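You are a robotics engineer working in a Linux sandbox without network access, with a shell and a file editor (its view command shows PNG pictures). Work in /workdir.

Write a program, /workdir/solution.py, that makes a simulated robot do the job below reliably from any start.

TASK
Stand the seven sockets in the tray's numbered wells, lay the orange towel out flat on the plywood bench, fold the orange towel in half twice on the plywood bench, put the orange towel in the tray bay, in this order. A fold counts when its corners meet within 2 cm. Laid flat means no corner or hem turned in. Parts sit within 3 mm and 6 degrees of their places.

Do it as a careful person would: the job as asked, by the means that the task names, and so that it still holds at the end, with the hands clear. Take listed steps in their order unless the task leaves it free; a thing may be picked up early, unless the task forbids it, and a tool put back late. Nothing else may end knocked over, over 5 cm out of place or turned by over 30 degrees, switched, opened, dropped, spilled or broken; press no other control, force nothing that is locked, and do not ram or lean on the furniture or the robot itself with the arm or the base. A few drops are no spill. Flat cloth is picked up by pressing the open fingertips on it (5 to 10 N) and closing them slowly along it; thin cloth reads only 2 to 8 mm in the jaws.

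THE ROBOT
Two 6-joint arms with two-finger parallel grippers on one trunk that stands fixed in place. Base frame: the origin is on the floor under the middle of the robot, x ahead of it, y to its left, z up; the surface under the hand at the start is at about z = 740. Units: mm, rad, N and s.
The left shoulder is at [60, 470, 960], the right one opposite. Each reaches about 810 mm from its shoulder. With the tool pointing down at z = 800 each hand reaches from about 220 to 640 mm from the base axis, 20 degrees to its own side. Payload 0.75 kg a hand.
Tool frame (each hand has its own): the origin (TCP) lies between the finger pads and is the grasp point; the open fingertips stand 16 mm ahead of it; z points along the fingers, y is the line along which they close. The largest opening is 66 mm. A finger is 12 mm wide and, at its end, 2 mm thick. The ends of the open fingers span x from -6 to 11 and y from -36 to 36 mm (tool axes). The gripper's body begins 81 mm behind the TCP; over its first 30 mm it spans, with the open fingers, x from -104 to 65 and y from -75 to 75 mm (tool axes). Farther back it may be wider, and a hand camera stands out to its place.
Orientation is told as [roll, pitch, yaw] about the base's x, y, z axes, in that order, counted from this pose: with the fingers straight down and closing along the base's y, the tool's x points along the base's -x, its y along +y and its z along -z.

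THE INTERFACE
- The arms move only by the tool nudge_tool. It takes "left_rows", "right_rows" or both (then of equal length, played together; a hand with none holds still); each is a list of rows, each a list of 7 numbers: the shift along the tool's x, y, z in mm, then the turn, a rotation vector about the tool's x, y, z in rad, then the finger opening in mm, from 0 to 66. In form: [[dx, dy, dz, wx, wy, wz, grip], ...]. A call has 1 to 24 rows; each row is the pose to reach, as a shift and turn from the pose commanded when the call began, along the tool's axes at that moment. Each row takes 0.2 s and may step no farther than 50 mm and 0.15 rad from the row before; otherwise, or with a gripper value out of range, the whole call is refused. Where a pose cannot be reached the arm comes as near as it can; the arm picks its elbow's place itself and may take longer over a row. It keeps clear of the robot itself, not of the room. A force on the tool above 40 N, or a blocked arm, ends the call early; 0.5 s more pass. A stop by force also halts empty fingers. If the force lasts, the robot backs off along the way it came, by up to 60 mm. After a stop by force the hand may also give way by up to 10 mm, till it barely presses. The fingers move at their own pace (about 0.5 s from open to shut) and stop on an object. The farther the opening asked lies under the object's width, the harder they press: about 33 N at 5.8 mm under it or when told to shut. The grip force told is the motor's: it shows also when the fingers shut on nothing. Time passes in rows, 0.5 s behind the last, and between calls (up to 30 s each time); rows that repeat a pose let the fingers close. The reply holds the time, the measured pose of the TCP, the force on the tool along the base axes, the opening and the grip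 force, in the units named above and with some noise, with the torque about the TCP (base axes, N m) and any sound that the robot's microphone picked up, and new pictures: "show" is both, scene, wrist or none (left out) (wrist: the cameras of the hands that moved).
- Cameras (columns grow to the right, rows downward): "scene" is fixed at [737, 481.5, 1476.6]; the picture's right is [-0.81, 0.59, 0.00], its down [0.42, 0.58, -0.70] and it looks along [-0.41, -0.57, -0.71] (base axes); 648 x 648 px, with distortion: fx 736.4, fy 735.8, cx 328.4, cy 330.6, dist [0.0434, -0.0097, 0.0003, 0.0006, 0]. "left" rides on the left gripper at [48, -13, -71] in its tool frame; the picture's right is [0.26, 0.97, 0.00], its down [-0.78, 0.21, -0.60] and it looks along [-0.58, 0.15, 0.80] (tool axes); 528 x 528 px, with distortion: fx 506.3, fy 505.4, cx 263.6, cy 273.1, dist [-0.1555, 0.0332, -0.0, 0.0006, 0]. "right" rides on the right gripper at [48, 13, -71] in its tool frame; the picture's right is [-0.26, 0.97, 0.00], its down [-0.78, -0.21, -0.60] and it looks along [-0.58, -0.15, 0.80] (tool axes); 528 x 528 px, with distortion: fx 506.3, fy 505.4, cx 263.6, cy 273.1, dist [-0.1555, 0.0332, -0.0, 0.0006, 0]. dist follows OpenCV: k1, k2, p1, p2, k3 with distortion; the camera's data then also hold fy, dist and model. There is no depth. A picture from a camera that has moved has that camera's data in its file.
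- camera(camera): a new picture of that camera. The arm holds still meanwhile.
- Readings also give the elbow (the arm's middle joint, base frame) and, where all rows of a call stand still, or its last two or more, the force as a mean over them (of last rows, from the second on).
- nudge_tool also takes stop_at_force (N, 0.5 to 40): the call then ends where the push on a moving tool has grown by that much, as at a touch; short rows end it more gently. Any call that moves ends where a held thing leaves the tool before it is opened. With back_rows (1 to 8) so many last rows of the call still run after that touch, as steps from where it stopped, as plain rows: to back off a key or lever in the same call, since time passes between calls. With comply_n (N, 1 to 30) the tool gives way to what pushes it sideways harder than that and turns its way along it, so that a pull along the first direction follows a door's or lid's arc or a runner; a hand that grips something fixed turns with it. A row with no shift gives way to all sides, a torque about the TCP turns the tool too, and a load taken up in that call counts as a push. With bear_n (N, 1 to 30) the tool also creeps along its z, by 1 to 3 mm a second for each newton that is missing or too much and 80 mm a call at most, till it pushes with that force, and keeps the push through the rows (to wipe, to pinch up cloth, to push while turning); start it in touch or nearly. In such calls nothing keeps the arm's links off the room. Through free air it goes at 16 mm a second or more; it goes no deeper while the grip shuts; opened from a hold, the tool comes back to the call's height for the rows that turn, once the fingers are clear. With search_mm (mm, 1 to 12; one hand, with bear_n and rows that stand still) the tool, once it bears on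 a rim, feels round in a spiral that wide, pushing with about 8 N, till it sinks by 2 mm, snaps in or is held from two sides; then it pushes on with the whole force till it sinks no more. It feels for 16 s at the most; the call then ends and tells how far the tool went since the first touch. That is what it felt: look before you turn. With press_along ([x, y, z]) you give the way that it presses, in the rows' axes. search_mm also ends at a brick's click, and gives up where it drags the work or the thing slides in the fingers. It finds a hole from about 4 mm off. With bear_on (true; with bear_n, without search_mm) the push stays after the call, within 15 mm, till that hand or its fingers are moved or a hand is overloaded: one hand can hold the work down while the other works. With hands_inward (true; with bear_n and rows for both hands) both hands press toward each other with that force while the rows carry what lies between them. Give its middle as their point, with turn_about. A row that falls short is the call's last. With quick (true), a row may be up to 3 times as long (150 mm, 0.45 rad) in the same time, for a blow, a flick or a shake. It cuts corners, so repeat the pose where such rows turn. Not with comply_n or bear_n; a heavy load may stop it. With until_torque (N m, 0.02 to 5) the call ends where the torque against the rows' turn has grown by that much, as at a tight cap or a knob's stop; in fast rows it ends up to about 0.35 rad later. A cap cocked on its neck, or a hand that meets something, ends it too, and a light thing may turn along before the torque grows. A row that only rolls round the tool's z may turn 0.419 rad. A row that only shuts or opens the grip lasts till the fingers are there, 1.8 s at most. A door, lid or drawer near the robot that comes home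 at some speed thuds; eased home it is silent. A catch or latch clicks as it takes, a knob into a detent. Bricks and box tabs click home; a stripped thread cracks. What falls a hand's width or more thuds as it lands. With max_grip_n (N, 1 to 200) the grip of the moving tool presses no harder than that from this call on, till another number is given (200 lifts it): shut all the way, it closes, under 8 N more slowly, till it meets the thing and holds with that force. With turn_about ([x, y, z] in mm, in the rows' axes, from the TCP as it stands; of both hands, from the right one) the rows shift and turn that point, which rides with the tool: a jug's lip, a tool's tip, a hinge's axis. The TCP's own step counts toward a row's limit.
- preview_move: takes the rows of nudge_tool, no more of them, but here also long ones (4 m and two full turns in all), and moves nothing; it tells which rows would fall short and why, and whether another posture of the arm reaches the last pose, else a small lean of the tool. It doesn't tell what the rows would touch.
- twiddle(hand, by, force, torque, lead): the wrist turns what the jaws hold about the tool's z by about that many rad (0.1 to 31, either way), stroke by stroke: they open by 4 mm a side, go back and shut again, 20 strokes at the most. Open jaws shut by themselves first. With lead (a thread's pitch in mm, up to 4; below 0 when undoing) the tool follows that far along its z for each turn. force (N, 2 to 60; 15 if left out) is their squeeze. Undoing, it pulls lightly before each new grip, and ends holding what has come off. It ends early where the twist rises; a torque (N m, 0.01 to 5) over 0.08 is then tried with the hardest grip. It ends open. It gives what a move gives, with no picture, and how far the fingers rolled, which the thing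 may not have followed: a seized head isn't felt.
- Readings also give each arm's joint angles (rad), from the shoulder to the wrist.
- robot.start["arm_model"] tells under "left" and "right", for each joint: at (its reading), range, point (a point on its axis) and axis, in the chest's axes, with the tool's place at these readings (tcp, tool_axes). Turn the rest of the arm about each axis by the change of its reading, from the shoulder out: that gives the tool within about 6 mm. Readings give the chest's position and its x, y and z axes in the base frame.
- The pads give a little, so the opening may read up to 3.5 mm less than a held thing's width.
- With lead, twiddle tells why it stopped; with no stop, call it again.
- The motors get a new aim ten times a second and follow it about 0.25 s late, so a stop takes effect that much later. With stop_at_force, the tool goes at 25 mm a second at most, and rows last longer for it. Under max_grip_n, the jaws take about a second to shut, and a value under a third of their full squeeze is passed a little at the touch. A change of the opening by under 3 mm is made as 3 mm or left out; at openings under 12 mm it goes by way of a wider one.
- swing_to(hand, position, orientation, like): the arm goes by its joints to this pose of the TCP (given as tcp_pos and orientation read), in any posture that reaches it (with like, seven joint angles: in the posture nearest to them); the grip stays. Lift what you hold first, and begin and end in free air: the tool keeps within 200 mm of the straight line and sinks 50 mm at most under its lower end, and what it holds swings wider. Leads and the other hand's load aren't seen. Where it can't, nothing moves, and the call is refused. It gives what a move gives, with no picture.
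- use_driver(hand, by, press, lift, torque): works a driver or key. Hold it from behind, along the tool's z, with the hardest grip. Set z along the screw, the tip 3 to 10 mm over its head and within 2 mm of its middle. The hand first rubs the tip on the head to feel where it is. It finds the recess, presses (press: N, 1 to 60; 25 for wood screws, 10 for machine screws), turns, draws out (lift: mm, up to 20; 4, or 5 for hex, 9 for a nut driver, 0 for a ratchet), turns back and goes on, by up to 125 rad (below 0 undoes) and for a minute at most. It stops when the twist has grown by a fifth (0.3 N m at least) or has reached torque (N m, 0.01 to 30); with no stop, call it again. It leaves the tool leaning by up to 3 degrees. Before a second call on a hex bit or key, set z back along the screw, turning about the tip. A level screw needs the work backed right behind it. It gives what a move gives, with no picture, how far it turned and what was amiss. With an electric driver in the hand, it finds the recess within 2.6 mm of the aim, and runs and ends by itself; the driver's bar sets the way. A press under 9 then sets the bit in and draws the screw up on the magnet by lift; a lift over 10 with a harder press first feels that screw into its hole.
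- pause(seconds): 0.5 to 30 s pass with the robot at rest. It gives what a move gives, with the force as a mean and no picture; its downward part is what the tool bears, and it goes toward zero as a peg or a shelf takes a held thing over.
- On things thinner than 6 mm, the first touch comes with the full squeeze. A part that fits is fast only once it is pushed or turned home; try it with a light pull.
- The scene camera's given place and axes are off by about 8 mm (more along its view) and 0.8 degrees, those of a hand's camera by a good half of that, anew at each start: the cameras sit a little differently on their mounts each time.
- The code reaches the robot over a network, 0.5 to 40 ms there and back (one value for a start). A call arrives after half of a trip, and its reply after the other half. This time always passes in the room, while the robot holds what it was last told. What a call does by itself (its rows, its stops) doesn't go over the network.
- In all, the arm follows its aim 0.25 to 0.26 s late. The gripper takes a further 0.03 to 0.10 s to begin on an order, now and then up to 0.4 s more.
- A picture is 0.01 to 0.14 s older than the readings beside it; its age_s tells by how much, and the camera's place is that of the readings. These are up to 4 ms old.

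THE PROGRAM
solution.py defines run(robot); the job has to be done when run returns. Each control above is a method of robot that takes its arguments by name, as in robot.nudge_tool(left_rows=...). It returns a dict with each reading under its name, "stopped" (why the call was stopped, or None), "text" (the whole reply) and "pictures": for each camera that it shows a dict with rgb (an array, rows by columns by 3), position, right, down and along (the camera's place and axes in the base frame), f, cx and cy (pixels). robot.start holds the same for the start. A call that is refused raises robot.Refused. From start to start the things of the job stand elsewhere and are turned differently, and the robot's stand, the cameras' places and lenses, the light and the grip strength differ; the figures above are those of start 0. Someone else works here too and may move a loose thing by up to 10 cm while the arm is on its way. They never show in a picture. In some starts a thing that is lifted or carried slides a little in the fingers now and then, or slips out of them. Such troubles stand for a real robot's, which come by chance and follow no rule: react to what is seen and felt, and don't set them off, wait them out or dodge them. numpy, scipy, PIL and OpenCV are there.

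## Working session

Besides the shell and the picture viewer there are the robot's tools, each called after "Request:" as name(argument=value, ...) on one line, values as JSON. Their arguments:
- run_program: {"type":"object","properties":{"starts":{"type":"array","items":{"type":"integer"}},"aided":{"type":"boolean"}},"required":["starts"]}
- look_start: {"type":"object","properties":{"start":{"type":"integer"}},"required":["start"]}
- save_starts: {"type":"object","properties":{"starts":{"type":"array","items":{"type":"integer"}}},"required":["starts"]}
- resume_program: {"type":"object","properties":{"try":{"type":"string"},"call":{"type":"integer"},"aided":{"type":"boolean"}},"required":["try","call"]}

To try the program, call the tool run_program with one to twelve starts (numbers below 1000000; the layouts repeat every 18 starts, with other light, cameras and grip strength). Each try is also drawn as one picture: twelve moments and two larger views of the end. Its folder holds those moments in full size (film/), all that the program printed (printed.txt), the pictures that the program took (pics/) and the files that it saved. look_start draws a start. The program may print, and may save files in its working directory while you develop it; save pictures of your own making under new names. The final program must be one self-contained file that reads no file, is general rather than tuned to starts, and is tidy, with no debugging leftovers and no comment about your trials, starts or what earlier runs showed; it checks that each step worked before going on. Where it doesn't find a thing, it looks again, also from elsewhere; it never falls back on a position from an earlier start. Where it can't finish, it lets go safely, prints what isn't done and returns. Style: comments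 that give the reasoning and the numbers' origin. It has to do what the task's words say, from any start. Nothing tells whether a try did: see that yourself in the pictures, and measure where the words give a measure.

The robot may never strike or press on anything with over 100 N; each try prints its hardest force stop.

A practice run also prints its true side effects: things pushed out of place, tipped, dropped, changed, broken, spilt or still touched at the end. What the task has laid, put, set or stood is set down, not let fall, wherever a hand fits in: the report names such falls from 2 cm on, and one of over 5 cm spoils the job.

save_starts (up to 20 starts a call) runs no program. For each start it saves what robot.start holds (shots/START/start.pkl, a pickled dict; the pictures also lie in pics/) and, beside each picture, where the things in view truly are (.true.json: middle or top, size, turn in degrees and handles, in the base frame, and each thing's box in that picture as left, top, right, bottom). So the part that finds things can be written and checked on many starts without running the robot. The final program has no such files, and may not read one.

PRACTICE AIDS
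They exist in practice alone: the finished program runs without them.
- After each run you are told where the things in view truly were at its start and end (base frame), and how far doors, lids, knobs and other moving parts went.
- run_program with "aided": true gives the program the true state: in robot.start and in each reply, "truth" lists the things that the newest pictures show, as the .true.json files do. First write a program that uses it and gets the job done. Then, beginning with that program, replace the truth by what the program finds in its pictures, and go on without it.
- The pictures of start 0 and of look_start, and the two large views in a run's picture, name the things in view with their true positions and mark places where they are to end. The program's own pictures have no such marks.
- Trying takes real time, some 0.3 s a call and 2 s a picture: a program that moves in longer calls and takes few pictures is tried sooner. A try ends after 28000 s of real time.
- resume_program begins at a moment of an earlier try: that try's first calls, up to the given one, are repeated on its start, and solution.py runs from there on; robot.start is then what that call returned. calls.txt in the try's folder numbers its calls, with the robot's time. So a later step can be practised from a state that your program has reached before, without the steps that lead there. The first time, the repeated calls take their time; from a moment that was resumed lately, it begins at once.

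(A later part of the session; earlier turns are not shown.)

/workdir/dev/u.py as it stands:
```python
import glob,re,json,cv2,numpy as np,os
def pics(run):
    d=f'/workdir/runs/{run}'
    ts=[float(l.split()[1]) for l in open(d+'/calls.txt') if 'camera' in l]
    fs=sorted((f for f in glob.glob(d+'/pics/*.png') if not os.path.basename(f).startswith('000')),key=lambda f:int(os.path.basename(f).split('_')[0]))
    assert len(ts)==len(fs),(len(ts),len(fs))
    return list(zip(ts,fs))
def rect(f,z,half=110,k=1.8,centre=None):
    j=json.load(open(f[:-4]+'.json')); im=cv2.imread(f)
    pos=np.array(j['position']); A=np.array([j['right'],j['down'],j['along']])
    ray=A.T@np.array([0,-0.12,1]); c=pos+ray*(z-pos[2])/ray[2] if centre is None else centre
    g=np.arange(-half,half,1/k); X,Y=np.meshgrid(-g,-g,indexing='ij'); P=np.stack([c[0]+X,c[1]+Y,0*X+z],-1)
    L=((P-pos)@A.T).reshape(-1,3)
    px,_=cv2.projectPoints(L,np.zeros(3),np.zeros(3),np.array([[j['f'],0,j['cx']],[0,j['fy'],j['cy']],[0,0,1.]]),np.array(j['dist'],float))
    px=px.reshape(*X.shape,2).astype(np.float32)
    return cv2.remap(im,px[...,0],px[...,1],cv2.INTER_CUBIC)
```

```bash
cd /workdir; cat src/e_sockets.py
```

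```text
# ======================================================================================
# Sockets
# ======================================================================================

# Outer diameter and height of each size, measured in pictures; a well is 1.8 mm wider.
DIAMETER = dict(zip(SIZES, (16.2, 18.8, 21.7, 24.7, 27.5, 31.1, 34.5)))
HEIGHT = dict(zip(SIZES, (37.0, 38.0, 39.0, 40.0, 42.0, 43.0, 45.0)))
DRIVE = {size: 9.5 if size < 17 else 12.7 for size in SIZES}
CHAMFER, WELL_DEPTH = 1.0, 14.2
# Fingertips over the socket's foot. A deep grasp keeps the socket from pivoting on the pads,
# and still brings it to within 4 mm of the well's floor.
GRASP_HEIGHT = 12.0
TRAVEL = BENCH + 70.0       # clears seated sockets (53 mm over the bench) and the heap of cloth
SURE = 0.52                 # edge agreement: sockets reach 0.6 to 0.8, clutter 0.4
FAIR = 0.44                 # the flanks of a fallen socket mirror the bench, so it reaches less,
FAINT = 0.3                 # and less still from the side, where neither of its ends shows


class Socket:
    """A socket's size and pose: the middle of its foot, and axes whose z points to its mouth."""

    def __init__(self, size, foot, axes=np.eye(3), score=0.0):
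        self.size, self.foot, self.axes, self.score = size, np.array(foot, float), axes, score
        self.radius, self.height = DIAMETER[size] / 2, HEIGHT[size]

    @classmethod
    def lying(cls, size, ground, towards):
        """A socket on its side over a point of the ground, with its mouth towards a bearing."""
        axes = turn(towards * UP) @ turn(np.pi / 2 * Y_AXIS)
        return cls(size, ground + DIAMETER[size] / 2 * UP - HEIGHT[size] / 2 * axes[:, 2], axes)

    @property
    def top(self):
        return self.foot + self.height * self.axes[:, 2]

    @property
    def middle(self):
        return (self.foot + self.top) / 2

    @property
    def fallen(self):
        return self.tilt > 0.8

    @property
    def tilt(self):
        return float(np.arccos(np.clip(self.axes[2, 2], -1, 1)))

    def body(self):
        """Points round the foot and the mouth."""
        ring = self.radius * np.array([heading(angle) for angle in np.arange(12) * np.pi / 6]) @ self.axes.T
        return np.vstack([self.foot + ring, self.top + ring])

    def distance(self, points):
        """How far points lie outside the socket."""
        local = (points - self.foot) @ self.axes
        return np.maximum(np.linalg.norm(local[..., :2], axis=-1) - self.radius,
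                          np.abs(local[..., 2] - self.height / 2) - self.height / 2)

    def grasp(self, yaw, lean):
        """The tool's pose, with yaw and lean in the socket's own axes, that centres it on the pads."""
        axes = tool_axes(yaw, lean)
        ahead = np.clip(11 * np.tan(lean) - 1.5, 7 - self.radius, self.radius - 7)
        tip = (GRASP_HEIGHT + 7 * np.sin(abs(lean))) * UP + ahead * heading(yaw)
        return self.foot + self.axes @ (tip - TIP * axes[:, 2]), self.axes @ axes

    def carried(self, old, new):
        """This socket after the hand that holds it has gone from one pose to another."""
        spin = new[1] @ old[1].T
        return Socket(self.size, new[0] + spin @ (self.foot - old[0]), spin @ self.axes, self.score)

    def outline(self, eye):
        """The edges that show from eye, about the middle of the mouth: points and directions."""
        r, h, c = self.radius, self.height, CHAMFER
        sight = self.axes.T @ (eye - self.top)
        angle = np.arange(36) * np.pi / 18
        out, along = np.c_[np.cos(angle), np.sin(angle), 0 * angle], np.c_[-np.sin(angle), np.cos(angle), 0 * angle]
        near = out @ sight > r
        edges = [(r * out - c * UP, along, (out + UP) @ sight > r), (r * out - h * UP, along, near | (sight[2] < -h))]
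        if not -h < sight[2] < 0:       # an end shows: the mouth's hexagon, or the square drive in the foot
            z, flats, width = (0, 6, self.size) if sight[2] > 0 else (-h, 4, DRIVE[self.size])
            flat, slide = np.divmod((np.arange(36) + 0.5) * flats / 36, 1)
            side = np.c_[-np.sin(flat * 2 * np.pi / flats), np.cos(flat * 2 * np.pi / flats), 0 * flat]
            hole = width / 2 * (np.cross(side, UP) + 6 / flats * (slide[:, None] - 0.5) * side)
            edges += [((r - c) * out + z * UP, along, ...), (hole + z * UP, side, ...)]
        if norm(sight[:2]) > 1.5 * r:
            for graze in np.array([-1, 1]) * np.arccos(r / norm(sight[:2])):
                line = r * heading(bearing(sight) + graze) - np.linspace(0.15, 0.95, 9)[:, None] * h * UP
                edges.append((line, np.tile(UP, (9, 1)), ...))
        return tuple(np.vstack([edge[k][edge[2]] for edge in edges]) @ self.axes.T for k in (0, 1))

    def gleams(self, view):
        """True if the rim round the mouth shows as bright grey steel, unlike wood or an empty well.

        Against the picture's median, steel has under 0.5 of the warmth and over 0.75 of the blue;
        an empty well, whose edges fit nearly as well, has over 0.8 and under 0.5.
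        """
        ring = np.array([[heading(k * np.pi / 12) for k in range(24)]]) @ self.axes.T
        rim, seen = view.resample(self.top + (self.radius - CHAMFER + 0.55 * self.size) / 2 * ring)
        if seen.sum() < 6:
            return False
        (red, _, blue), (usual_red, _, usual_blue) = (np.median(rgb + 8.0, 0) for rgb in (rim[seen], view.rgb[view.free][::50]))
        return np.log(red / blue) < 0.65 * np.log(usual_red / usual_blue) and blue > 0.6 * usual_blue

    def fitted(self, view, shifts, turns=(), blurs=(0.8, 0.55, 0.4, 0.28, 0.25, 0.25), count=300):
        """The pose nearby whose edges run best along those in the picture.

        shifts and turns list the ways in which the pose is unsure, each as long as the doubt.
        Polished steel mirrors its surroundings, so only the edges' direction counts, not their
        sign. The search draws poses at random and closes in on the best (cross-entropy method),
        in a picture blurred by fewer millimetres in each round.
        """
        random = np.random.default_rng(0)
        ways = np.array([[*shift, 0, 0, 0] for shift in shifts] + [[0, 0, 0, *spin] for spin in turns])
        mean, spread, socket = np.zeros(len(ways) + 1), np.diag([1.0] * len(ways) + [0.6]), self
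        for blur in blurs:
            points, along = socket.outline(view.pos)
            draws = random.normal(size=(count, len(mean))) @ spread.T
            draws[0] = 0
            steps = draws[:, :-1] @ ways + np.outer(draws[:, -1], np.r_[0, 0, 0, socket.axes[:, 2]])
            spins = Rotation.from_rotvec(steps[:, 3:]).as_matrix()
            # Only the hole shows a turn about the axis; the silhouette must not turn with it.
            tilts = Rotation.from_rotvec(draws[:, :-1] @ ways[:, 3:]).as_matrix()
            inner = (np.linalg.norm(np.cross(points, socket.axes[:, 2]), axis=1) < self.radius - CHAMFER - 0.01)[None, :, None]
            moved, ahead = (np.where(inner, p @ spins.swapaxes(1, 2), p @ tilts.swapaxes(1, 2))
                            + socket.top + steps[:, None, :3] for p in (points, points + 0.3 * along))
            pixels = blur * view.focal[0] / norm(self.top - view.pos)
            scores = view.agreement(moved, ahead, 2 ** (np.clip(round(2 * np.log2(pixels)), -1, 6) / 2))
            order = np.argsort(0.002 * ((mean + draws)[:, :-1] ** 2).sum(1) - scores)[:count // 10]
            weights = np.linspace(1, 0.1, len(order)) ** 2
            best = np.average(draws[order], 0, weights)
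            spread = np.linalg.cholesky(1.2 * np.cov(draws[order].T, aweights=weights) + 0.04 * spread @ spread.T)
            mean, step = mean + best, np.average(steps[order], 0, weights)
            axes = turn(step[3:]) @ socket.axes
            socket = Socket(self.size, socket.top + step[:3] - self.height * axes[:, 2], axes, scores[order[0]])
        return socket


def spot_standing(view, tray, near, reach, sizes):
    """The upright sockets of these sizes round a point; on the tray only if that point is.

    Rings of each size are tried all over the picture, rectified at the height of the mouths;
    the best places are then fitted with the whole outline of the sizes that come into question.
    """
    grid, level = Grid(near[:2] - reach, near[:2] + reach, 0.8), tray.ground(near) + HEIGHT[17]
    flat = view.rectified(grid, level)
    edges = flat.edges(1.2) * flat.free
    offset = (np.indices((53, 53)).T - 26) @ [1, 1j] * grid.step
    scores = []
    for size in SIZES:
        rings = sum(np.exp(-((np.abs(offset) - radius) / 0.9) ** 2) for radius in (DIAMETER[size] / 2 - 0.3, 0.53 * size))
        kernel = rings * np.exp(2j * np.angle(offset)) / rings.sum()
        scores.append(sum(cv2.filter2D(part(edges).astype(np.float32), -1, part(kernel)) for part in (np.real, np.imag)))
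    found = []
    for index in peaks(np.max(scores, 0) * ((tray.distance(grid.points(level)) > 4) | (tray.distance(near) < 0)), 10, 0.25)[:10]:
        pixel, likely = view.project(at(grid.place(index), level)), SIZES[np.argmax([score[index] for score in scores])]
        guesses = [Socket(size, at(view.hit(pixel, z + HEIGHT[size]), z))
                   for size in sizes if size >= likely - 3 for z in BENCH + np.array([0, TRAY_FLOOR, TRAY_ROW_TOP])]
        fits = [guess.fitted(view, np.diag([1, 1, 0.5]), count=200) for guess in guesses if tray.ground(guess.foot) == guess.foot[2]]
        found += sorted((fit for fit in fits if fit.score > SURE and fit.gleams(view)), key=lambda fit: -fit.score)[:1]
    return found


def fit_lying(view, tray, size, middle, towards):
    """A socket lying about along a bearing, fitted with its mouth at the one end and at the other."""
    guesses = (Socket.lying(size, at(middle, tray.ground(middle)), towards + k * np.pi) for k in (0, 1))
    return [guess.fitted(view, np.diag([2.5, 2.5, 0.5]), [0.08 * UP], (1.2, 0.8, 0.55, 0.4, 0.28, 0.25), 200) for guess in guesses]


def spot_lying(view, tray, near, reach, sizes):
    """The fallen sockets of these sizes round a point: patches of grey steel on the warm wood."""
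    grid = Grid(near[:2] - reach, near[:2] + reach, 1.0)
    points, (red, _, blue) = grid.points(BENCH + 14), cv2.split(cv2.GaussianBlur(view.rgb.astype(np.float32), (0, 0), 1.0) + 8)
    warmth, seen = view.resample(points, np.log(red / blue))
    seen &= tray.local(points)[..., 0] > -255
    labels, count = ndimage.label(ndimage.binary_opening(seen & (warmth < 0.55 * np.median(warmth[seen])), iterations=3))
    found = []
    for label in range(1, count + 1):
        patch = points[labels == label]
        middle, sides, angle = cv2.minAreaRect(patch[:, :2].astype(np.float32))
        likely = sorted((size for size in sizes if 0.5 < len(patch) / (DIAMETER[size] * HEIGHT[size]) < 1.6),
                        key=lambda size: abs(DIAMETER[size] - min(sides)))
        fits = [fit for size in likely[:3] for k in (0, 1) if 28 < sides[k] < 62
                for fit in fit_lying(view, tray, size, at(middle, BENCH), np.radians(angle + 90 * k))]
        dbg("   patch", np.round(middle), np.round(sides), [(f.size, round(float(f.score), 2)) for f in fits]) if fits else None  #DBG
        found += sorted((fit for fit in fits if fit.score > FAIR), key=lambda fit: -fit.score)[:1]
    return found


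class SocketWork(Cell):
    """Finds the sockets and stands each in its well."""

    def __init__(self, robot):
        super().__init__(robot)
        self.loose = []         # sockets known to be outside their wells
        self.seated = set()     # sizes seen standing in their wells
        self.cloth = []         # points of the bench seen covered by the towel
        self.mirages = []       # places that turned out to hold no socket that can be taken

    def in_well(self, size):
        return Socket(size, self.tray.well(size) - WELL_DEPTH * UP)

    def obstacles(self, without=None):
        return [s for s in self.loose if s is not without] + [self.in_well(size) for size in self.seated]

    def unseated(self):
        return sorted(set(SIZES) - self.seated)

    # ---- finding ----

    def remember(self, sockets):
        """Note sightings; of two at one place, the surer stands. A size may be one off until seen close."""
        for socket in sockets:
            refuted = sum(norm(socket.middle - place) < 10 for place in self.mirages)
            rivals = [s for s in self.loose if norm(s.middle - socket.middle) < 15 or (s.fallen and s.size == socket.size)]
            if (refuted < 1 + 2 * (socket.score > 0.62)
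                    and all(norm((self.tray.well(size) - socket.foot)[:2]) > 15 for size in self.seated)
                    and all((not socket.fallen, socket.score) > (not s.fallen, s.score) for s in rivals)):
                self.loose = [s for s in self.loose if s not in rivals] + [socket]

    def shows_seated(self, view, size):
        """True if the picture shows the socket standing on the floor of its well, 14 mm under the rim."""
        wanted = self.in_well(size)
        seen = wanted.fitted(view, np.diag([1.5, 1.5, 2]), 0.03 * np.eye(3)[:2])
        dbg("check", size, seen.score, seen.top - wanted.top, np.degrees(seen.tilt))  #DBG
        return seen.score > SURE and norm(seen.top - wanted.top) < 6 and seen.gleams(view)

    def review_wells(self):
        """Look along the row: find the tray anew, and see which sockets stand in their wells."""
        known, self.seated = self.seated, set()
        for y in (-60, 60, -120, 120):
            arm = self.look_down(self.tray.place(WELL_X, y, 40), 300)
            if arm:
                view = self.look(arm)
                fitted, _, agree = snap_to_tray(view, self.tray, 120, known)
                moved = tray_as_seen(self.tray, view, fitted, self.tray.well(17))
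                dbg("review", agree, moved.well(17) - self.tray.well(17))  #DBG
                if agree > 60 and norm(moved.well(17) - self.tray.well(17)) > 6:
                    self.tray = moved
                self.seated |= {size for size in self.unseated() if self.shows_seated(view, size)}
            if y > 0 and self.seated >= known:
                return

    def survey(self, first=None):
        """Look down on the bench, place after place, until all loose sockets are found."""
        strip = [self.tray.place(-170, y, 30) for y in (130, -30, -190, -350)]
        wider = [self.tray.place(x, y, 30) for x, y in ((-190, 270), (-200, 50), (-200, -110), (-20, 70), (-20, -70), (-60, -260),
                                                        (-150, -480), (-30, 230), (80, -260), (60, -450))]
        self.loose, self.cloth, views = [], [], []
        for target in ([] if first is None else [at(first, BENCH + 30)]) + strip + wider:
            arm = self.look_down(target, 330)
            if arm:
                views.append((self.look(arm), target))
                view = views[-1][0]
                self.remember(spot_standing(view, self.tray, target, 190, self.unseated()))
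< truncated lines 255-267 >
...def find_mouth(self, socket):
        """A fallen socket as seen from beyond its ends, or None if it is no longer there."""
        line, lead, fits = bearing(socket.axes[:, 2]), 0.0, []
        for towards in sorted((line, line + np.pi), key=lambda angle: -np.cos(angle)):
            arm = self.look_down(socket.middle, 260, unit(heading(towards) - UP))
            if arm and abs(lead) < 0.06:
                view = self.look(arm)
                seen = fit_lying(view, self.tray, socket.size, socket.middle, line)
                dbg("mouth", socket.size, [round(float(f.score), 2) for f in seen], unit(view.pos - socket.middle) @ heading(line))  #DBG
                if max(fit.score for fit in seen) > FAIR:
                    lead, fits = lead + seen[0].score - seen[1].score, seen
            if abs(lead) > 0.06:
                break
        return fits[int(lead < 0)] if fits else None

    def close_look(self, arm, socket):
        """The socket as seen from just behind the grasp, or None if it is no longer there."""
        view = self.look(arm)
        if socket.fallen:
            seen = [socket.fitted(view, np.diag([2, 2, 0.5]), [0.04 * UP], (1.2, 0.8, 0.55, 0.4, 0.28))]
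        else:
            seen = spot_standing(view, self.tray, socket.foot, 45, self.unseated())
        return max((s for s in seen if norm(s.foot - socket.foot) < 12 and s.score > FAINT), key=lambda s: s.score, default=None)

    # ---- planning ----

    def best_grasp(self, arm, socket, lean, spare, others):
        """Cost and pose of the roomiest grasp with this lean; a fallen socket leaves one yaw only."""
        best = (np.inf, None)
        for yaw in [bearing(socket.axes.T @ UP * -lean)] if socket.fallen else np.arange(48) * np.pi / 24:
            pos, axes = socket.grasp(yaw, lean)
            if arm.reaches(pos, axes) and arm.reaches(pos + 70 * UP, axes, 10):
                cost = 0.5 * abs(arm.angles(pos, axes)[5])
                if cost < best[0]:
                    room = self.clearance((pos, axes), 2 * socket.radius + spare, others, self.cloth)
                    best = min(best, (cost + 0.12 * max(8 - room, 0) ** 2, (pos, axes)), key=lambda option: option[0])
        return best

    def plan(self, socket, goal):
        """The cheapest way to make socket into goal: cost, arm, and the tool's pose at both.

        The hand's body clears the bench up to a lean of 0.85 rad, just enough to right a fallen
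        socket: it is taken leaning from its mouth's side, and stood up leaning the other way.
        """
        others, best = self.obstacles(socket), (np.inf, None, None, None)
        leans = np.arange(0, 0.61, 0.1)
        if socket.fallen:
            leans = np.outer((1.57, 1.35, 1.1) if goal.fallen else (0.82,), (1, -1)).ravel()
        for lean in leans:
            for arm in self.arms:
                # Leant by over 0.4 rad, the camera sees a held socket from the side and misjudges its tilt.
                cost = 8 * (abs(lean) - leans[0]) ** 2 + 60 * max(lean - 0.4, 0) * (not socket.fallen)
                start = self.best_grasp(arm, socket, lean, 14, others) if cost < best[0] else (np.inf, None)
                if cost + start[0] < best[0]:
                    end = self.best_grasp(arm, goal, lean, 10, others)
                    best = min(best, (cost + start[0] + end[0], arm, start[1], end[1]), key=lambda option: option[0])
        return best

    def free_places(self, socket):
        """Places on the bench with room for the socket, those between the arms first."""
        places = [self.tray.place(x, y - self.tray.pos[1], 0) for y in sorted(range(-250, 251, 25), key=abs) for x in (-190, -215, -160)]
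        return [place for place in places if self.tray.distance(place) > 40
                and all(s.distance(place + 10 * UP) > 42 for s in self.obstacles(socket))
                and np.linalg.norm(np.reshape(self.cloth, (-1, 3)) - place, axis=1).min(initial=99) > 35]

    def stopover(self, socket):
        """A pose on the free bench that the socket can be given, and from which it can go on."""
        places = self.free_places(socket)
        steps = [(Socket(socket.size, place), self.in_well(socket.size)) for place in places]
        if socket.fallen:
            steps += [(Socket.lying(socket.size, place, k * np.pi / 4), Socket(socket.size, place)) for place in places for k in range(8)]
        loose, self.loose = self.loose, [s for s in self.loose if s is not socket]
        goal = next((goal for limit in (4, 6) for goal, then in steps
                     if self.plan(socket, goal)[0] < limit and self.plan(goal, then)[0] < limit), None)
        self.loose = loose
        return goal

    def next_step(self, socket):
        """The socket's next pose, and plan's way to it."""
        goal = self.in_well(socket.size)
        way = (np.inf, None, None, None) if socket.fallen else self.plan(socket, goal)
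        stop = self.stopover(socket) if way[0] > 6 else None
        return (stop, self.plan(socket, stop)) if stop else (goal, way)

    # ---- handling ----

    def pick(self, arm, socket, pose):
        """Grasp the socket. Returns it if the fingers' gap fits its size (the pads give by about 0.6 mm)."""
        miss = self.creep(arm, pose, pose[1][:, 2], (42, 22, 8, 0), grip=2 * socket.radius + 14)
        for _ in range(2):
            if norm(miss) > 2.5:
                miss = self.creep(arm, pose, UP, (0,))
        dbg("pick miss", miss)  #DBG
        if norm(miss) < 5:
            self.set_grip(arm, 0, rows=2)
            size = min(SIZES, key=lambda size: abs(DIAMETER[size] - 0.6 - arm.gap)) if socket.fallen else socket.size
            if abs(DIAMETER[size] - 0.6 - arm.gap) < 1.4:
                return Socket(size, socket.foot, socket.axes)
        self.let_go(arm, 2 * socket.radius + 14)
        return None

    def let_go(self, arm, opening):
        """Open the fingers and draw them back along their length."""
        self.set_grip(arm, opening, rows=2)
        pos, axes = arm.goal
        self.move(arm, (pos + axes[:, 2] * 70 / axes[2, 2], axes), step=18)

    def look_in_hand(self, arm, expected):
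        """Measure how the socket sits in the fingers. Returns it, or None, and the picture."""
        view, (x, y, z) = self.look(arm), arm.pose[1].T
        bare = view.placed(view.pos, view.axes)
        bare.free = np.ones_like(view.free)
        held = expected.fitted(bare, [2 * x, 1.5 * y, 2 * z], [0.03 * x, 0.06 * y])
        if held.score < 0.6:        # it may have slid or pivoted on the pads
            guesses = [Socket(held.size, arm.tip + turn(pivot * y) @ (expected.foot - arm.tip) + slide * z, turn(pivot * y) @ expected.axes)
                       for slide in (-4, 0, 5, 10, 15) for pivot in (-0.4, -0.2, 0, 0.2, 0.4)]
            slid = max((guess.fitted(bare, [3 * x, y, 3 * z], [0.03 * x, 0.1 * y], (1.2, 0.8, 0.55, 0.4, 0.28), 200)
                        for guess in guesses), key=lambda fit: fit.score)
            held = slid if slid.score > held.score + 0.1 else held
        held = held.fitted(bare, [0.5 * x, 0.4 * y, 0.5 * z], [0.012 * x, 0.02 * y], (0.28, 0.25, 0.2, 0.2))
        dbg("in hand", held.score, "foot", arm.pose[1].T @ (held.foot - arm.tip), "change", arm.pose[1].T @ (held.foot - expected.foot), np.degrees(held.tilt))  #DBG
        return held if held.score > FAIR else None, view

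    def follow_tray(self, view, hidden):
        """Correct the tray's place by a close picture, if that shows enough of its edges."""
        for socket in hidden:
            view.hide(socket.body(), 4)
        fitted, _, agree = fit_to_tray(view, self.tray, (14, 9, 6, 4, 3), [0.002, 0.002, 0.012, 3, 3, 0.5])
        dbg("tray", agree)  #DBG
        if agree >= 14:
            self.tray = tray_as_seen(self.tray, view, fitted, self.tray.well(hidden[0].size))

    def sink(self, arm, held, axes):
        """Feel the held socket into its well with the tool turned to axes; True once it is in.

        Every move leaves the wrist about a millimetre off, which is all the play there is. So
        the foot is kept pressed on the rim by some 3 N (the arm yields 1 mm to a newton) and
        steered by the readings, in a widening spiral, until it sinks. Harder, it would pivot
        between the pads or drag the tray.
        """
        well, (pos, now) = self.tray.well(held.size), arm.pose
        hold = now.T @ (held.foot - pos)
        enough = min(WELL_DEPTH, (axes @ (TIP * UP - hold))[2] - 5.5 * abs(axes[2, 0])) - 3
        self.creep(arm, (well + 2 * UP - axes @ hold, axes), -UP, (32, 18, 8, 3, 0))
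        lag, push, last = (arm.goal[0] - arm.pose[0])[2], 3.0, -np.inf
        for step in range(18):
            pos, now = arm.pose
            miss = well - pos - now @ hold
            dbg("   sink", step, miss)  #DBG
            if miss[2] > enough:
                return True
            if miss[2] > 2:     # inside: the wall steers, and only its friction has to be overcome
                push, steer = push + 1.5 if miss[2] < last + 1 else 3.5, 0.3 * miss
            else:
                push, steer = 3.0, 0.8 * (miss + 0.16 * max(step - 5, 0) * heading(2.0 * step))
            if push > 9:
                break
            last = miss[2]
            self.play({arm: [(at(arm.goal[0] + steer, pos[2] + lag - push), arm.goal[1])]})
        return False

    def seat(self, arm, held, pose):
        """Bring the held socket over its well and stand it there. Returns it if it is still held."""
        axes = pose[1]
        for _ in range(3):
            hold = arm.pose[1].T @ (held.foot - arm.pose[0])
            # Looking from behind the grasp shows the well's rim beside the socket's foot.
            over = self.tray.well(held.size) - axes @ hold + axes[:, 2] * (TRAVEL - 3 - BENCH - TRAY_ROW_TOP) / axes[2, 2]
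            before = arm.pose
            self.move(arm, (at(arm.goal[0], max(arm.goal[0][2], over[2] + 8)), arm.goal[1]), (over + 8 * UP, axes), (over, axes), step=30)
            if arm.gap < held.radius:
                return None
            held = held.carried(before, arm.pose)
            seen, view = self.look_in_hand(arm, held)
            if seen is None:
                break
            self.follow_tray(view, [seen] + self.obstacles())
            before = arm.pose
            axes = turn(np.cross(seen.axes[:, 2], UP)) @ before[1]
            if self.sink(arm, seen, axes):
                return self.let_go(arm, 2 * held.radius + 10)
            held = seen.carried(before, arm.pose)
        return held

    def set_down(self, arm, held, goal, pose):
        """Put the held socket on the bench. False if it is lost on the way."""
        before = arm.pose
        over = pose[0] + (TRAVEL - BENCH) * UP
        self.move(arm, (at(arm.goal[0], max(arm.goal[0][2], over[2])), arm.goal[1]), (over, pose[1]), step=30)
        if arm.gap < held.radius:
            return False
        held = self.look_in_hand(arm, held.carried(before, arm.pose))[0] or held.carried(before, arm.pose)
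        axes = turn(np.cross(held.axes[:, 2], goal.axes[:, 2])) @ arm.pose[1]
        self.creep(arm, (goal.foot - axes @ arm.pose[1].T @ (held.foot - arm.pose[0]), axes), -UP, (30, 12, 3, -2))
        self.let_go(arm, 2 * held.radius + 14)
        self.loose.append(goal)
        return True

    def put_back(self, arm, held, taken):
        """Stand a socket that will not go into its well on the nearest free place.

        If the hand can do that nowhere, it returns to the pose in which the socket was taken.
        """
        for place in sorted(self.free_places(held), key=lambda place: norm(place - held.foot)):
            for spin in (0, 0.5, -0.5, 1, -1):
                goal = Socket(held.size, place, turn(spin * UP) @ turn(np.cross(held.axes[:, 2], UP)) @ held.axes)
                pose = (place + goal.axes @ held.axes.T @ (arm.pose[0] - held.foot), goal.axes @ held.axes.T @ arm.pose[1])
                if arm.reaches(*pose) and self.clearance(pose, 2 * held.radius + 14, self.obstacles()) > 3:
                    return self.set_down(arm, held, goal, pose)
        self.travel(arm, (taken[0] + 25 * UP, taken[1]))
        self.move(arm, taken, step=8, stop_at_force=8)
        self.let_go(arm, 2 * held.radius + 14)

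    def transfer(self, socket):
        """Take one socket a step nearer to its well. False if things are not as believed."""
        self.loose.remove(socket)
        seen = self.find_mouth(socket) if socket.fallen else socket
        for _ in range(3):
            goal, (_, arm, start, end) = self.next_step(seen) if seen else (None, [None] * 4)
            if arm is None:
                self.mirages.append(socket.middle)
                return False
            socket = seen
            dbg("TRANSFER", socket.size, socket.foot, socket.axes[:, 2], "to", goal.foot, goal.axes[:, 2], arm.name)  #DBG
            self.park(self.other(arm))
            self.travel(arm, (start[0] + start[1][:, 2] * 62 / start[1][2, 2], start[1]), grip=OPEN)
            seen = self.close_look(arm, socket)
            dbg("close", seen and (seen.size, seen.foot - socket.foot, seen.score))  #DBG
            if seen and seen.size == socket.size and norm(seen.foot - socket.foot) < 4:
                break
        else:
            return False
        held = self.pick(arm, seen, (start[0] + at(seen.middle - socket.middle, 0), start[1]))
        if held is None:
            return False
        if self.tray.distance(goal.foot) > 0:
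            goal = Socket.lying(held.size, at(goal.middle, BENCH), bearing(goal.axes[:, 2])) if goal.fallen else Socket(held.size, goal.foot)
            return self.set_down(arm, held, goal, end)
        taken = arm.pose
        held = self.seat(arm, held, end)
        if held and arm.gap > held.radius:
            self.put_back(arm, held, taken)
        elif arm.grip > 0:
            self.set_grip(arm, OPEN)
            self.seated |= {size for size in [seen.size] if self.shows_seated(self.look(arm), size)}
        return seen.size in self.seated

    def stand_sockets(self):
        self.survey()
        for _ in range(4 * len(SIZES)):
            # The roomiest first: each one gone makes room for the rest. Fallen ones need the most.
            socket = min((s for s in self.loose if s.size not in self.seated), default=None,
                         key=lambda s: 1e3 if s.fallen else min(self.plan(s, self.in_well(s.size))[0], 1e4))
            if socket is None or not self.transfer(socket):
                self.review_wells()
                if not self.unseated():
                    return
                self.survey(socket and socket.middle)
                if not self.loose:
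                    if socket is None and not self.mirages:
                        break
                    self.mirages = []       # one of them may have been a socket after all
        raise Stuck(f"sockets not in their wells: {self.unseated()}")
```

```bash
cd /workdir/runs/066_start632; ls; awk '$2+0>780 && $2+0<960' calls.txt | cut -c1-200 | head -120
```

```text
calls.txt
film
film.png
pics
printed.txt
solution.py
488 783.2 s nudge_tool
489 783.2 s camera
490 788.6 s nudge_tool
491 791.9 s nudge_tool
492 791.9 s camera
493 798.6 s nudge_tool
494 798.6 s camera
495 804.1 s nudge_tool
496 805.0 s nudge_tool
497 805.0 s camera
498 808.5 s nudge_tool
499 808.5 s camera
500 810.7 s nudge_tool
501 810.7 s camera
502 813.0 s nudge_tool
503 813.0 s camera
504 815.3 s nudge_tool
505 815.3 s camera
506 817.6 s nudge_tool
507 817.6 s camera
508 823.5 s nudge_tool
509 827.0 s nudge_tool
510 827.0 s camera
511 829.6 s nudge_tool
512 829.6 s camera
513 833.8 s nudge_tool
514 836.2 s nudge_tool
515 836.2 s camera
516 839.2 s nudge_tool
517 839.2 s camera
518 841.8 s nudge_tool
519 841.8 s camera
520 845.2 s nudge_tool
521 845.2 s camera
522 849.6 s nudge_tool
523 849.6 s camera
524 855.5 s nudge_tool
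525 859.2 s nudge_tool
526 859.2 s camera
527 862.6 s nudge_tool
528 862.6 s camera
529 869.1 s nudge_tool
530 869.1 s camera
531 873.0 s nudge_tool
532 873.0 s camera
533 876.0 s nudge_tool
534 879.0 s nudge_tool
535 879.0 s camera
536 881.2 s nudge_tool
537 881.2 s camera
538 884.0 s nudge_tool
539 886.3 s nudge_tool
540 886.3 s camera
541 888.6 s nudge_tool
542 890.9 s nudge_tool
543 890.9 s camera
544 893.8 s nudge_tool
545 893.8 s camera
546 897.9 s nudge_tool
547 897.9 s camera
548 903.4 s nudge_tool
549 904.9 s nudge_tool
550 904.9 s camera
551 908.9 s nudge_tool
552 908.9 s camera
553 910.1 s nudge_tool
554 911.2 s nudge_tool
555 912.2 s nudge_tool
556 913.1 s nudge_tool
557 914.2 s nudge_tool
558 918.9 s nudge_tool
559 918.9 s camera
560 920.1 s nudge_tool
561 921.3 s nudge_tool
562 922.2 s nudge_tool
563 923.2 s nudge_tool
564 924.1 s nudge_tool
565 925.6 s nudge_tool
566 928.4 s nudge_tool
567 928.4 s camera
568 931.7 s nudge_tool
569 931.7 s camera
570 933.1 s nudge_tool
571 934.0 s nudge_tool
572 935.0 s nudge_tool
573 935.9 s nudge_tool
574 937.0 s nudge_tool
575 942.3 s nudge_tool
576 944.8 s nudge_tool
577 944.8 s camera
578 946.1 s nudge_tool
579 947.2 s nudge_tool
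580 948.1 s nudge_tool
581 949.0 s nudge_tool
582 950.1 s nudge_tool
583 950.9 s nudge_tool
584 952.4 s nudge_tool
585 952.4 s camera
586 953.3 s nudge_tool
587 954.0 s nudge_tool
588 954.8 s nudge_tool
589 955.5 s nudge_tool
590 956.2 s nudge_tool
591 956.9 s nudge_tool
592 957.8 s nudge_tool
593 958.5 s nudge_tool
594 959.8 s nudge_tool
595 959.8 s camera
```

```bash
cd /workdir; cat src/b_arm.py; sed -n 250,270p src/e_sockets.py
```

```text
# ======================================================================================
# The arms
# ======================================================================================

# Tool axes (columns) in the frame of the last link, whose x runs along the fingers.
LINK_TO_TOOL = np.array([[0.0, 0, 1], [0, 1, 0], [-1, 0, 0]])
X_AXIS, Y_AXIS = np.eye(3)[:2]
ROW_MM, ROW_RAD, ROWS = 46.0, 0.135, 24     # a little under nudge_tool's limits

# What lies between the readings and the truth, with the spread to be expected of each.
# Shoulder and elbow are nearly true; the degrees that the tool is off come from the wrist.
JOINTS, TOOL_SHIFT, BASE_SHIFT, CAMERA_TURN = slice(0, 6), slice(6, 9), slice(9, 12), slice(12, 15)
ERROR_SPREAD = np.r_[[0.01] * 3, [0.04] * 3, [5.0] * 3, 3.0, 3.0, 6.0, [0.007] * 3]


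def finger_points(opening):
    """Points on the two fingers, which taper to their tips (tool axes; measured in pictures)."""
    return np.array([[(x * (5.4 + 0.19 * s), side * (opening / 2 + y * (2.5 + 0.45 * s)), TIP - s)
                      for s in range(0, 71, 5) for x in (-1, 0, 1) for y in (0, 0.5, 1)] for side in (-1, 1)])


class Arm:
    """One arm's kinematics, calibration and last command.

    Poses are (position, axes) of the TCP. A read pose is one as the motors tell it; all
    other poses are true ones, in the frame that the calibration shares between the cameras.
    """

    def __init__(self, name, start):
        self.name = name
        self.side = 1 if name == "left" else -1
        model = start["arm_model"][name]
        shoulder, elbow, wrist = (np.array(model["point"][j]) for j in (1, 3, 5))
        self.shoulder = np.array(start["chest position"]) + shoulder @ np.array(start["chest axes"])
        self.upper, self.fore, self.hand = norm(elbow - shoulder), norm(wrist - elbow), norm(model["tcp"] - wrist)
        self.errors = np.zeros(len(ERROR_SPREAD))
        self.note(start)
        self.command = self.read
        self.grip = OPEN
        self.wood = list(PLYWOOD)       # as this hand's camera last saw it
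        # The camera's given mount, and its place as the fingertips in its pictures tell it.
        view = View(start["pictures"][name])
        self.mount_pos = self.read[1].T @ (view.pos - self.read[0])
        self.mount_axes = view.axes @ self.read[1]
        self.camera_pos = self.mount_pos.copy()

    def note(self, reply):
        def field(key):
            return reply[f"{self.name}_{key}"]
        axes = Rotation.from_euler("xyz", field("orientation")).as_matrix() @ FINGERS_DOWN
        self.read = (np.array(field("tcp_pos"), float), axes)
        self.gap = float(field("finger_gap"))
        self.force = np.array(field("ft_force"), float)

    def angles(self, pos, axes):
        """Swing, rise of upper arm and forearm, and the wrist's roll, bend and spin."""
        wrist = pos - self.hand * axes[:, 2] - self.shoulder
        span = min(norm(wrist), self.upper + self.fore - 0.01)
        rise = np.arctan2(wrist[2], norm(wrist[:2]))

        def corner(near, far):
            return np.arccos(np.clip((near ** 2 + span ** 2 - far ** 2) / (2 * near * span), -1, 1))
        swing, fore = bearing(wrist), rise - corner(self.fore, self.upper)
        m = (turn(swing * UP) @ turn(-fore * Y_AXIS)).T @ axes @ LINK_TO_TOOL.T
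        return np.array([swing, rise + corner(self.upper, self.fore), fore, np.arctan2(m[1, 0], -m[2, 0]),
                         np.arccos(np.clip(m[0, 0], -1, 1)), np.arctan2(m[0, 1], m[0, 2])])

    def forward(self, angles):
        swing, upper, fore, roll, bend, spin = angles
        out = self.upper * np.cos(upper) + self.fore * np.cos(fore)
        wrist = out * heading(swing) + (self.upper * np.sin(upper) + self.fore * np.sin(fore)) * UP
        axes = (turn(swing * UP) @ turn(-fore * Y_AXIS) @ turn(roll * X_AXIS) @ turn(bend * Y_AXIS)
                @ turn(spin * X_AXIS) @ LINK_TO_TOOL)
        return self.shoulder + wrist + self.hand * axes[:, 2], axes

    def true_pose(self, read, errors=None):
        errors = self.errors if errors is None else errors
        pos, axes = self.forward(self.angles(*read) + errors[JOINTS])
        return pos + axes @ errors[TOOL_SHIFT] + errors[BASE_SHIFT], axes

    def read_pose(self, pos, axes):
        pos = pos - axes @ self.errors[TOOL_SHIFT] - self.errors[BASE_SHIFT]
        return self.forward(self.angles(pos, axes) - self.errors[JOINTS])

    @property
    def pose(self):
        """Where the tool is."""
        return self.true_pose(self.read)

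    @property
    def goal(self):
        """Where the tool is told to be; the soft joints stop some millimetres off it."""
        return self.true_pose(self.command)

    @property
    def tip(self):
        pos, axes = self.pose
        return pos + TIP * axes[:, 2]

    def calibrated(self, view, errors=None):
        """A picture of this hand's camera, with the camera at its true place."""
        errors = self.errors if errors is None else errors
        axes = view.axes.T @ self.mount_axes
        pos, axes = self.true_pose((view.pos - axes @ self.mount_pos, axes), errors)
        return view.placed(pos + axes @ self.camera_pos, self.mount_axes @ turn(errors[CAMERA_TURN]) @ axes.T)

    def hide_fingers(self, view, opening):
        on_hand = view.placed(self.camera_pos, self.mount_axes)
        for finger in finger_points(opening):
            on_hand.hide(finger, 6)
        view.free = on_hand.free
        return view

    def outward(self, point):
        """Bearing of a point as seen from the shoulder."""
        return bearing(at(point, 0) - self.shoulder)

    def reaches(self, pos, axes, slack=20.0):
        """True if the pose leaves the elbow some slack and the wrist clear of its limits.

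        The upper arm stays 0.154 rad over the level at least. The wrist bends by 2.2 rad and
        spins by 3.05 rad at most; nearly straight, its two rolls would swing wildly.
        """
        span = norm(pos - axes @ (self.errors[TOOL_SHIFT] + self.hand * UP) - self.errors[BASE_SHIFT] - self.shoulder)
        if not 200 < span < self.upper + self.fore - slack:
            return False
        _, upper, _, roll, bend, spin = self.angles(pos, axes)
        return upper > 0.16 + 0.0015 * slack and abs(roll) < 1.3 and 0.25 < bend < 2.05 and abs(spin) < 2.85

    def holding_pose(self, tip, yaw, towards=None, least=0.0, most=1.4, slack=20.0):
        """The most upright pose that brings the fingertips to a point, or None."""
        for lean in np.arange(least, most + 1e-6, 0.02):
            axes = tool_axes(yaw, lean, towards)
            if self.reaches(tip - TIP * axes[:, 2], axes, slack):
                return tip - TIP * axes[:, 2], axes
        return None

    def glide(self, start, end, step=ROW_MM, count=None):
        """Poses along a straight line; the spin keeps within the wrist's range on the way."""
        (lean_a, yaw_a), (lean_b, yaw_b) = lean_and_yaw(start[1]), lean_and_yaw(end[1])
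        out_a, out_b = self.outward(start[0]), self.outward(end[0])
        yaw_a, yaw_b = out_a + wrap(yaw_a - out_a), out_b + wrap(yaw_b - out_b)
        sweep = np.hypot(norm(lean_b - lean_a), 1.15 * (yaw_b - yaw_a))
        count = count or max(1, int(np.ceil(max(norm(end[0] - start[0]) / step, sweep / (0.9 * ROW_RAD)))))
        return [(start[0] + k * (end[0] - start[0]),
                 turn(lean_a + k * (lean_b - lean_a)) @ turn((yaw_a + k * (yaw_b - yaw_a)) * UP) @ FINGERS_DOWN)
                for k in np.arange(1, count + 1) / count]


class Hands:
    """Moves the two arms to true poses and takes calibrated pictures."""

    def __init__(self, robot):
        self.robot = robot
        self.left, self.right = Arm("left", robot.start), Arm("right", robot.start)
        self.arms = (self.left, self.right)
        self.time = 0.0
        self.scene_place = None  #DBG

    def other(self, arm):
        return self.right if arm is self.left else self.left

    def note(self, reply):
        for arm in self.arms:
            arm.note(reply)
        self.time = reply["t"]
        return reply

    def play(self, paths, grips=None, **options):
        """Run the arms through lists of poses, together. Returns why it stopped, or None.

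        grips gives an arm's new opening, as one number or as one for each pose.
        """
        count = max(len(path) for path in paths.values())
        plans = {}
        for arm, path in paths.items():
            grip = np.broadcast_to((grips or {}).get(arm, arm.grip), len(path))
            plan = [(arm.read_pose(*pose), float(np.clip(g, 0, OPEN))) for pose, g in zip(path, grip)]
            plans[arm] = plan + plan[-1:] * (count - len(plan))
        plans = self.within_limits(plans)
        for first in range(0, len(next(iter(plans.values()))), ROWS):
            rows = {}
            for arm, plan in plans.items():
                pos, axes = arm.command
                rows[arm.name + "_rows"] = [
                    [*map(float, axes.T @ (p - pos)), *map(float, turn_vector(axes.T @ a)), grip]
                    for (p, a), grip in plan[first:first + ROWS]]
                arm.command, arm.grip = plan[first:first + ROWS][-1]
            reply = self.note(self.robot.nudge_tool(**rows, **options))
            dbg_move(self, plans, reply, options)  #DBG
            stopped = reply["stopped"] or ("out of reach" in reply["text"] and "out of reach")
            if stopped or "bear_n" in options:
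                for arm in plans:       # the robot has shifted the command to where the tool is
                    arm.command = arm.read
            if stopped:
                return stopped
        return None

    @staticmethod
    def within_limits(plans):
        """Cut rows that are too long into equal parts, alike for both arms."""
        last = {arm: arm.command for arm in plans}
        out = {arm: [] for arm in plans}
        for rows in zip(*plans.values()):
            steps = {arm: (pose[0] - last[arm][0], turn_vector(pose[1] @ last[arm][1].T))
                     for arm, (pose, _) in zip(plans, rows)}
            parts = 1 + int(max(max(norm(shift) / 49.5, norm(spin) / 0.148) for shift, spin in steps.values()))
            for arm, (pose, grip) in zip(plans, rows):
                shift, spin = steps[arm]
                out[arm] += [((last[arm][0] + k * shift, turn(k * spin) @ last[arm][1]), grip)
                             for k in np.arange(1, parts + 1) / parts]
                last[arm] = pose
        return out

    def move(self, arm, *poses, grip=None, step=ROW_MM, **options):
        """Move one arm in straight lines through the poses, and let it come to rest."""
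        path = [arm.goal]
        for pose in poses:
            path += arm.glide(path[-1], pose, step)
        return self.play({arm: path[1:] + path[-1:]}, None if grip is None else {arm: grip}, **options)

    def creep(self, arm, pose, way, stops, **options):
        """Come to a pose along a direction, halting at these distances before it.

        Friction leaves the joints behind their command by much the same amount as long as they
        keep their direction, so each step adds the lag that the last one left.
        """
        for distance in stops:
            (pos, axes), (goal_pos, goal_axes) = arm.pose, arm.goal
            self.move(arm, (pose[0] - distance * way + goal_pos - pos, goal_axes @ axes.T @ pose[1]), step=20, **options)
        return arm.pose[0] - pose[0]

    def shift(self, arm, offset, **options):
        pos, axes = arm.goal
        return self.move(arm, (pos + offset, axes), **options)

    def set_grip(self, arm, grip, rows=1, **options):
        return self.play({arm: [arm.goal] * rows}, {arm: grip}, **options)

    def wait(self, seconds):
        self.note(self.robot.pause(seconds=seconds))

    def picture(self, camera):
        return View(self.robot.camera(camera=camera)["pictures"][camera])

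    def look(self, arm):
        view = arm.hide_fingers(arm.calibrated(self.picture(arm.name)), arm.gap)
        view.wood = arm.wood
        return view
  #DBG
    def look_scene(self):  #DBG
        view = self.picture("scene")  #DBG
        return view.placed(*self.scene_place) if self.scene_place else view  #DBG


            arm = self.look_down(target, 330)
            if arm:
                views.append((self.look(arm), target))
                view = views[-1][0]
                self.remember(spot_standing(view, self.tray, target, 190, self.unseated()))
                places = Grid(target - 190, target + 190, 6).points(BENCH + 10)
                orange, seen = view.resample(places, view.orange(self.tray))
                self.cloth += list(places[seen & (orange > 0.5)])
            # Edges tell a fallen socket's size poorly, so those are sought once the others are known.
            for view, place in views if len(views) >= len(strip) or len(self.obstacles()) == len(SIZES) - 1 else ():
                for socket in self.obstacles():
                    view.hide(socket.body(), 3)
                self.remember(spot_lying(view, self.tray, place, 190, set(SIZES) - {s.size for s in self.obstacles()}))
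            dbg("survey", target, [(s.size, s.foot[:2].round(1), round(s.score, 2), int(s.fallen)) for s in self.loose])  #DBG
            if len(self.obstacles()) >= len(SIZES):
                return

    def find_mouth(self, socket):
        """A fallen socket as seen from beyond its ends, or None if it is no longer there."""
        line, lead, fits = bearing(socket.axes[:, 2]), 0.0, []
        for towards in sorted((line, line + np.pi), key=lambda angle: -np.cos(angle)):
```

```bash
cd /workdir; cat > dev/sheet.py <<'P'
import sys,cv2,numpy as np
from u import *
run,t0,t1,step=sys.argv[1],float(sys.argv[2]),float(sys.argv[3]),int(sys.argv[4])
ps=[(t,f) for t,f in pics(run) if t0<=t<=t1][::step][:int(sys.argv[5]) if len(sys.argv)>5 else 30]
ims=[]
for t,f in ps:
    im=cv2.resize(cv2.imread(f),(264,264),interpolation=cv2.INTER_AREA); cv2.putText(im,f'{t:.0f} {os.path.basename(f)[:-4]}',(3,14),0,0.5,(0,255,255),1); ims.append(im)
ims+= [0*ims[0]]*(-len(ims)%6)
cv2.imwrite(sys.argv[6] if len(sys.argv)>6 else '/tmp/sheet.png',np.vstack([np.hstack(ims[i:i+6]) for i in range(0,len(ims),6)]))
P
cd dev; python3 sheet.py 066_start632 895 1130 1 30 /tmp/s1.png; python3 sheet.py 066_start632 110 200 1 24 /tmp/s0.png; awk '$2+0>957' ../runs/066_start632/calls.txt | awk '{printf "%s:%s:%s ",$1,$2,substr($4,1,1)}'
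```

```text
592:957.8:n 593:958.5:n 594:959.8:n 595:959.8:c 596:961.2:n 597:961.2:c 598:962.6:n 599:962.6:c 600:964.0:n 601:964.0:c 602:965.5:n 603:965.5:c 604:967.2:n 605:967.2:c 606:968.1:n 607:968.1:c 608:970.1:n 609:973.6:n 610:973.6:c 611:977.9:n 612:979.6:n 613:979.6:c 614:985.8:n 615:986.5:n 616:986.5:c 617:988.0:n 618:988.0:c 619:989.5:n 620:989.5:c 621:992.1:n 622:992.1:c 623:993.7:n 624:993.7:c 625:995.6:n 626:999.3:n 627:999.3:c 628:1003.8:n 629:1005.9:n 630:1005.9:c 631:1013.4:n 632:1014.1:n 633:1014.1:c 634:1016.1:n 635:1021.2:n 636:1021.2:c 637:1025.5:n 638:1027.2:n 639:1027.2:c 640:1036.3:n 641:1037.1:n 642:1037.1:c 643:1038.9:n 644:1039.6:n 645:1040.3:n 646:1041.0:n 647:1041.7:n 648:1042.5:n 649:1043.4:n 650:1044.1:n 651:1045.3:n 652:1045.3:c 653:1046.8:n 654:1046.8:c 655:1048.2:n 656:1051.5:n 657:1051.5:c 658:1056.8:n 659:1057.5:n 660:1057.5:c 661:1058.5:n 662:1058.5:c 663:1060.2:n 664:1063.8:n 665:1063.8:c 666:1068.6:n 667:1070.3:n 668:1070.3:c 669:1077.2:n 670:1077.9:n 671:1077.9:c 672:1080.3:n 673:1080.3:c 674:1082.7:n 675:1082.7:c 676:1085.9:n 677:1085.9:c 678:1088.3:n 679:1088.3:c 680:1091.2:n 681:1094.9:n 682:1094.9:c 683:1100.2:n 684:1102.3:n 685:1102.3:c 686:1110.8:n 687:1111.6:n 688:1111.6:c 689:1114.3:n 690:1119.5:n 691:1119.5:c 692:1124.6:n 693:1126.3:n 694:1126.3:c 695:1136.5:n 696:1137.3:n 697:1137.3:c 698:1139.3:n 699:1140.0:n 700:1140.8:n 701:1141.5:n 702:1142.2:n 703:1142.9:n 704:1143.8:n 705:1144.5:n 706:1145.3:n 707:1145.3:c 708:1146.7:n 709:1146.7:c 710:1148.2:n 711:1151.5:n 712:1151.5:c 713:1156.8:n 714:1157.5:n 715:1157.5:c 716:1158.4:n 717:1158.4:c 718:1160.1:n 719:1163.7:n 720:1163.7:c 721:1168.2:n 722:1169.9:n 723:1169.9:c 724:1176.5:n 725:1177.2:n 726:1177.2:c 727:1178.9:n 728:1178.9:c 729:1180.7:n 730:1180.7:c 731:1183.3:n 732:1183.3:c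 733:1185.1:n 734:1185.1:c 735:1187.2:n 736:1190.9:n 737:1190.9:c 738:1195.3:n 739:1197.5:n 740:1197.5:c 741:1205.2:n 742:1206.0:n 743:1206.0:c 744:1208.1:n 745:1213.2:n 746:1213.2:c 747:1218.0:n 748:1219.8:n 749:1219.8:c 750:1229.2:n 751:1230.0:n 752:1230.0:c 753:1232.1:n 754:1232.8:n 755:1233.5:n 756:1234.2:n 757:1235.0:n 758:1235.7:n 759:1236.6:n 760:1237.3:n 761:1238.5:n 762:1238.5:c 763:1240.0:n 764:1240.0:c 765:1241.4:n 766:1244.8:n 767:1244.8:c 768:1250.2:n 769:1250.9:n 770:1250.9:c 771:1251.8:n 772:1251.8:c 773:1253.5:n 774:1257.0:n 775:1257.0:c 776:1262.0:n 777:1263.8:n 778:1263.8:c 779:1270.4:n 780:1271.1:n 781:1271.1:c 782:1273.0:n 783:1273.0:c 784:1274.9:n 785:1274.9:c 786:1277.7:n 787:1277.7:c 788:1279.7:n 789:1279.7:c 790:1282.1:n 791:1285.8:n 792:1285.8:c 793:1290.5:n 794:1292.6:n 795:1292.6:c 796:1300.8:n 797:1301.5:n 798:1301.5:c 799:1303.8:n 800:1309.0:n 801:1309.0:c 802:1313.7:n 803:1315.4:n 804:1315.4:c 805:1320.1:n 
```

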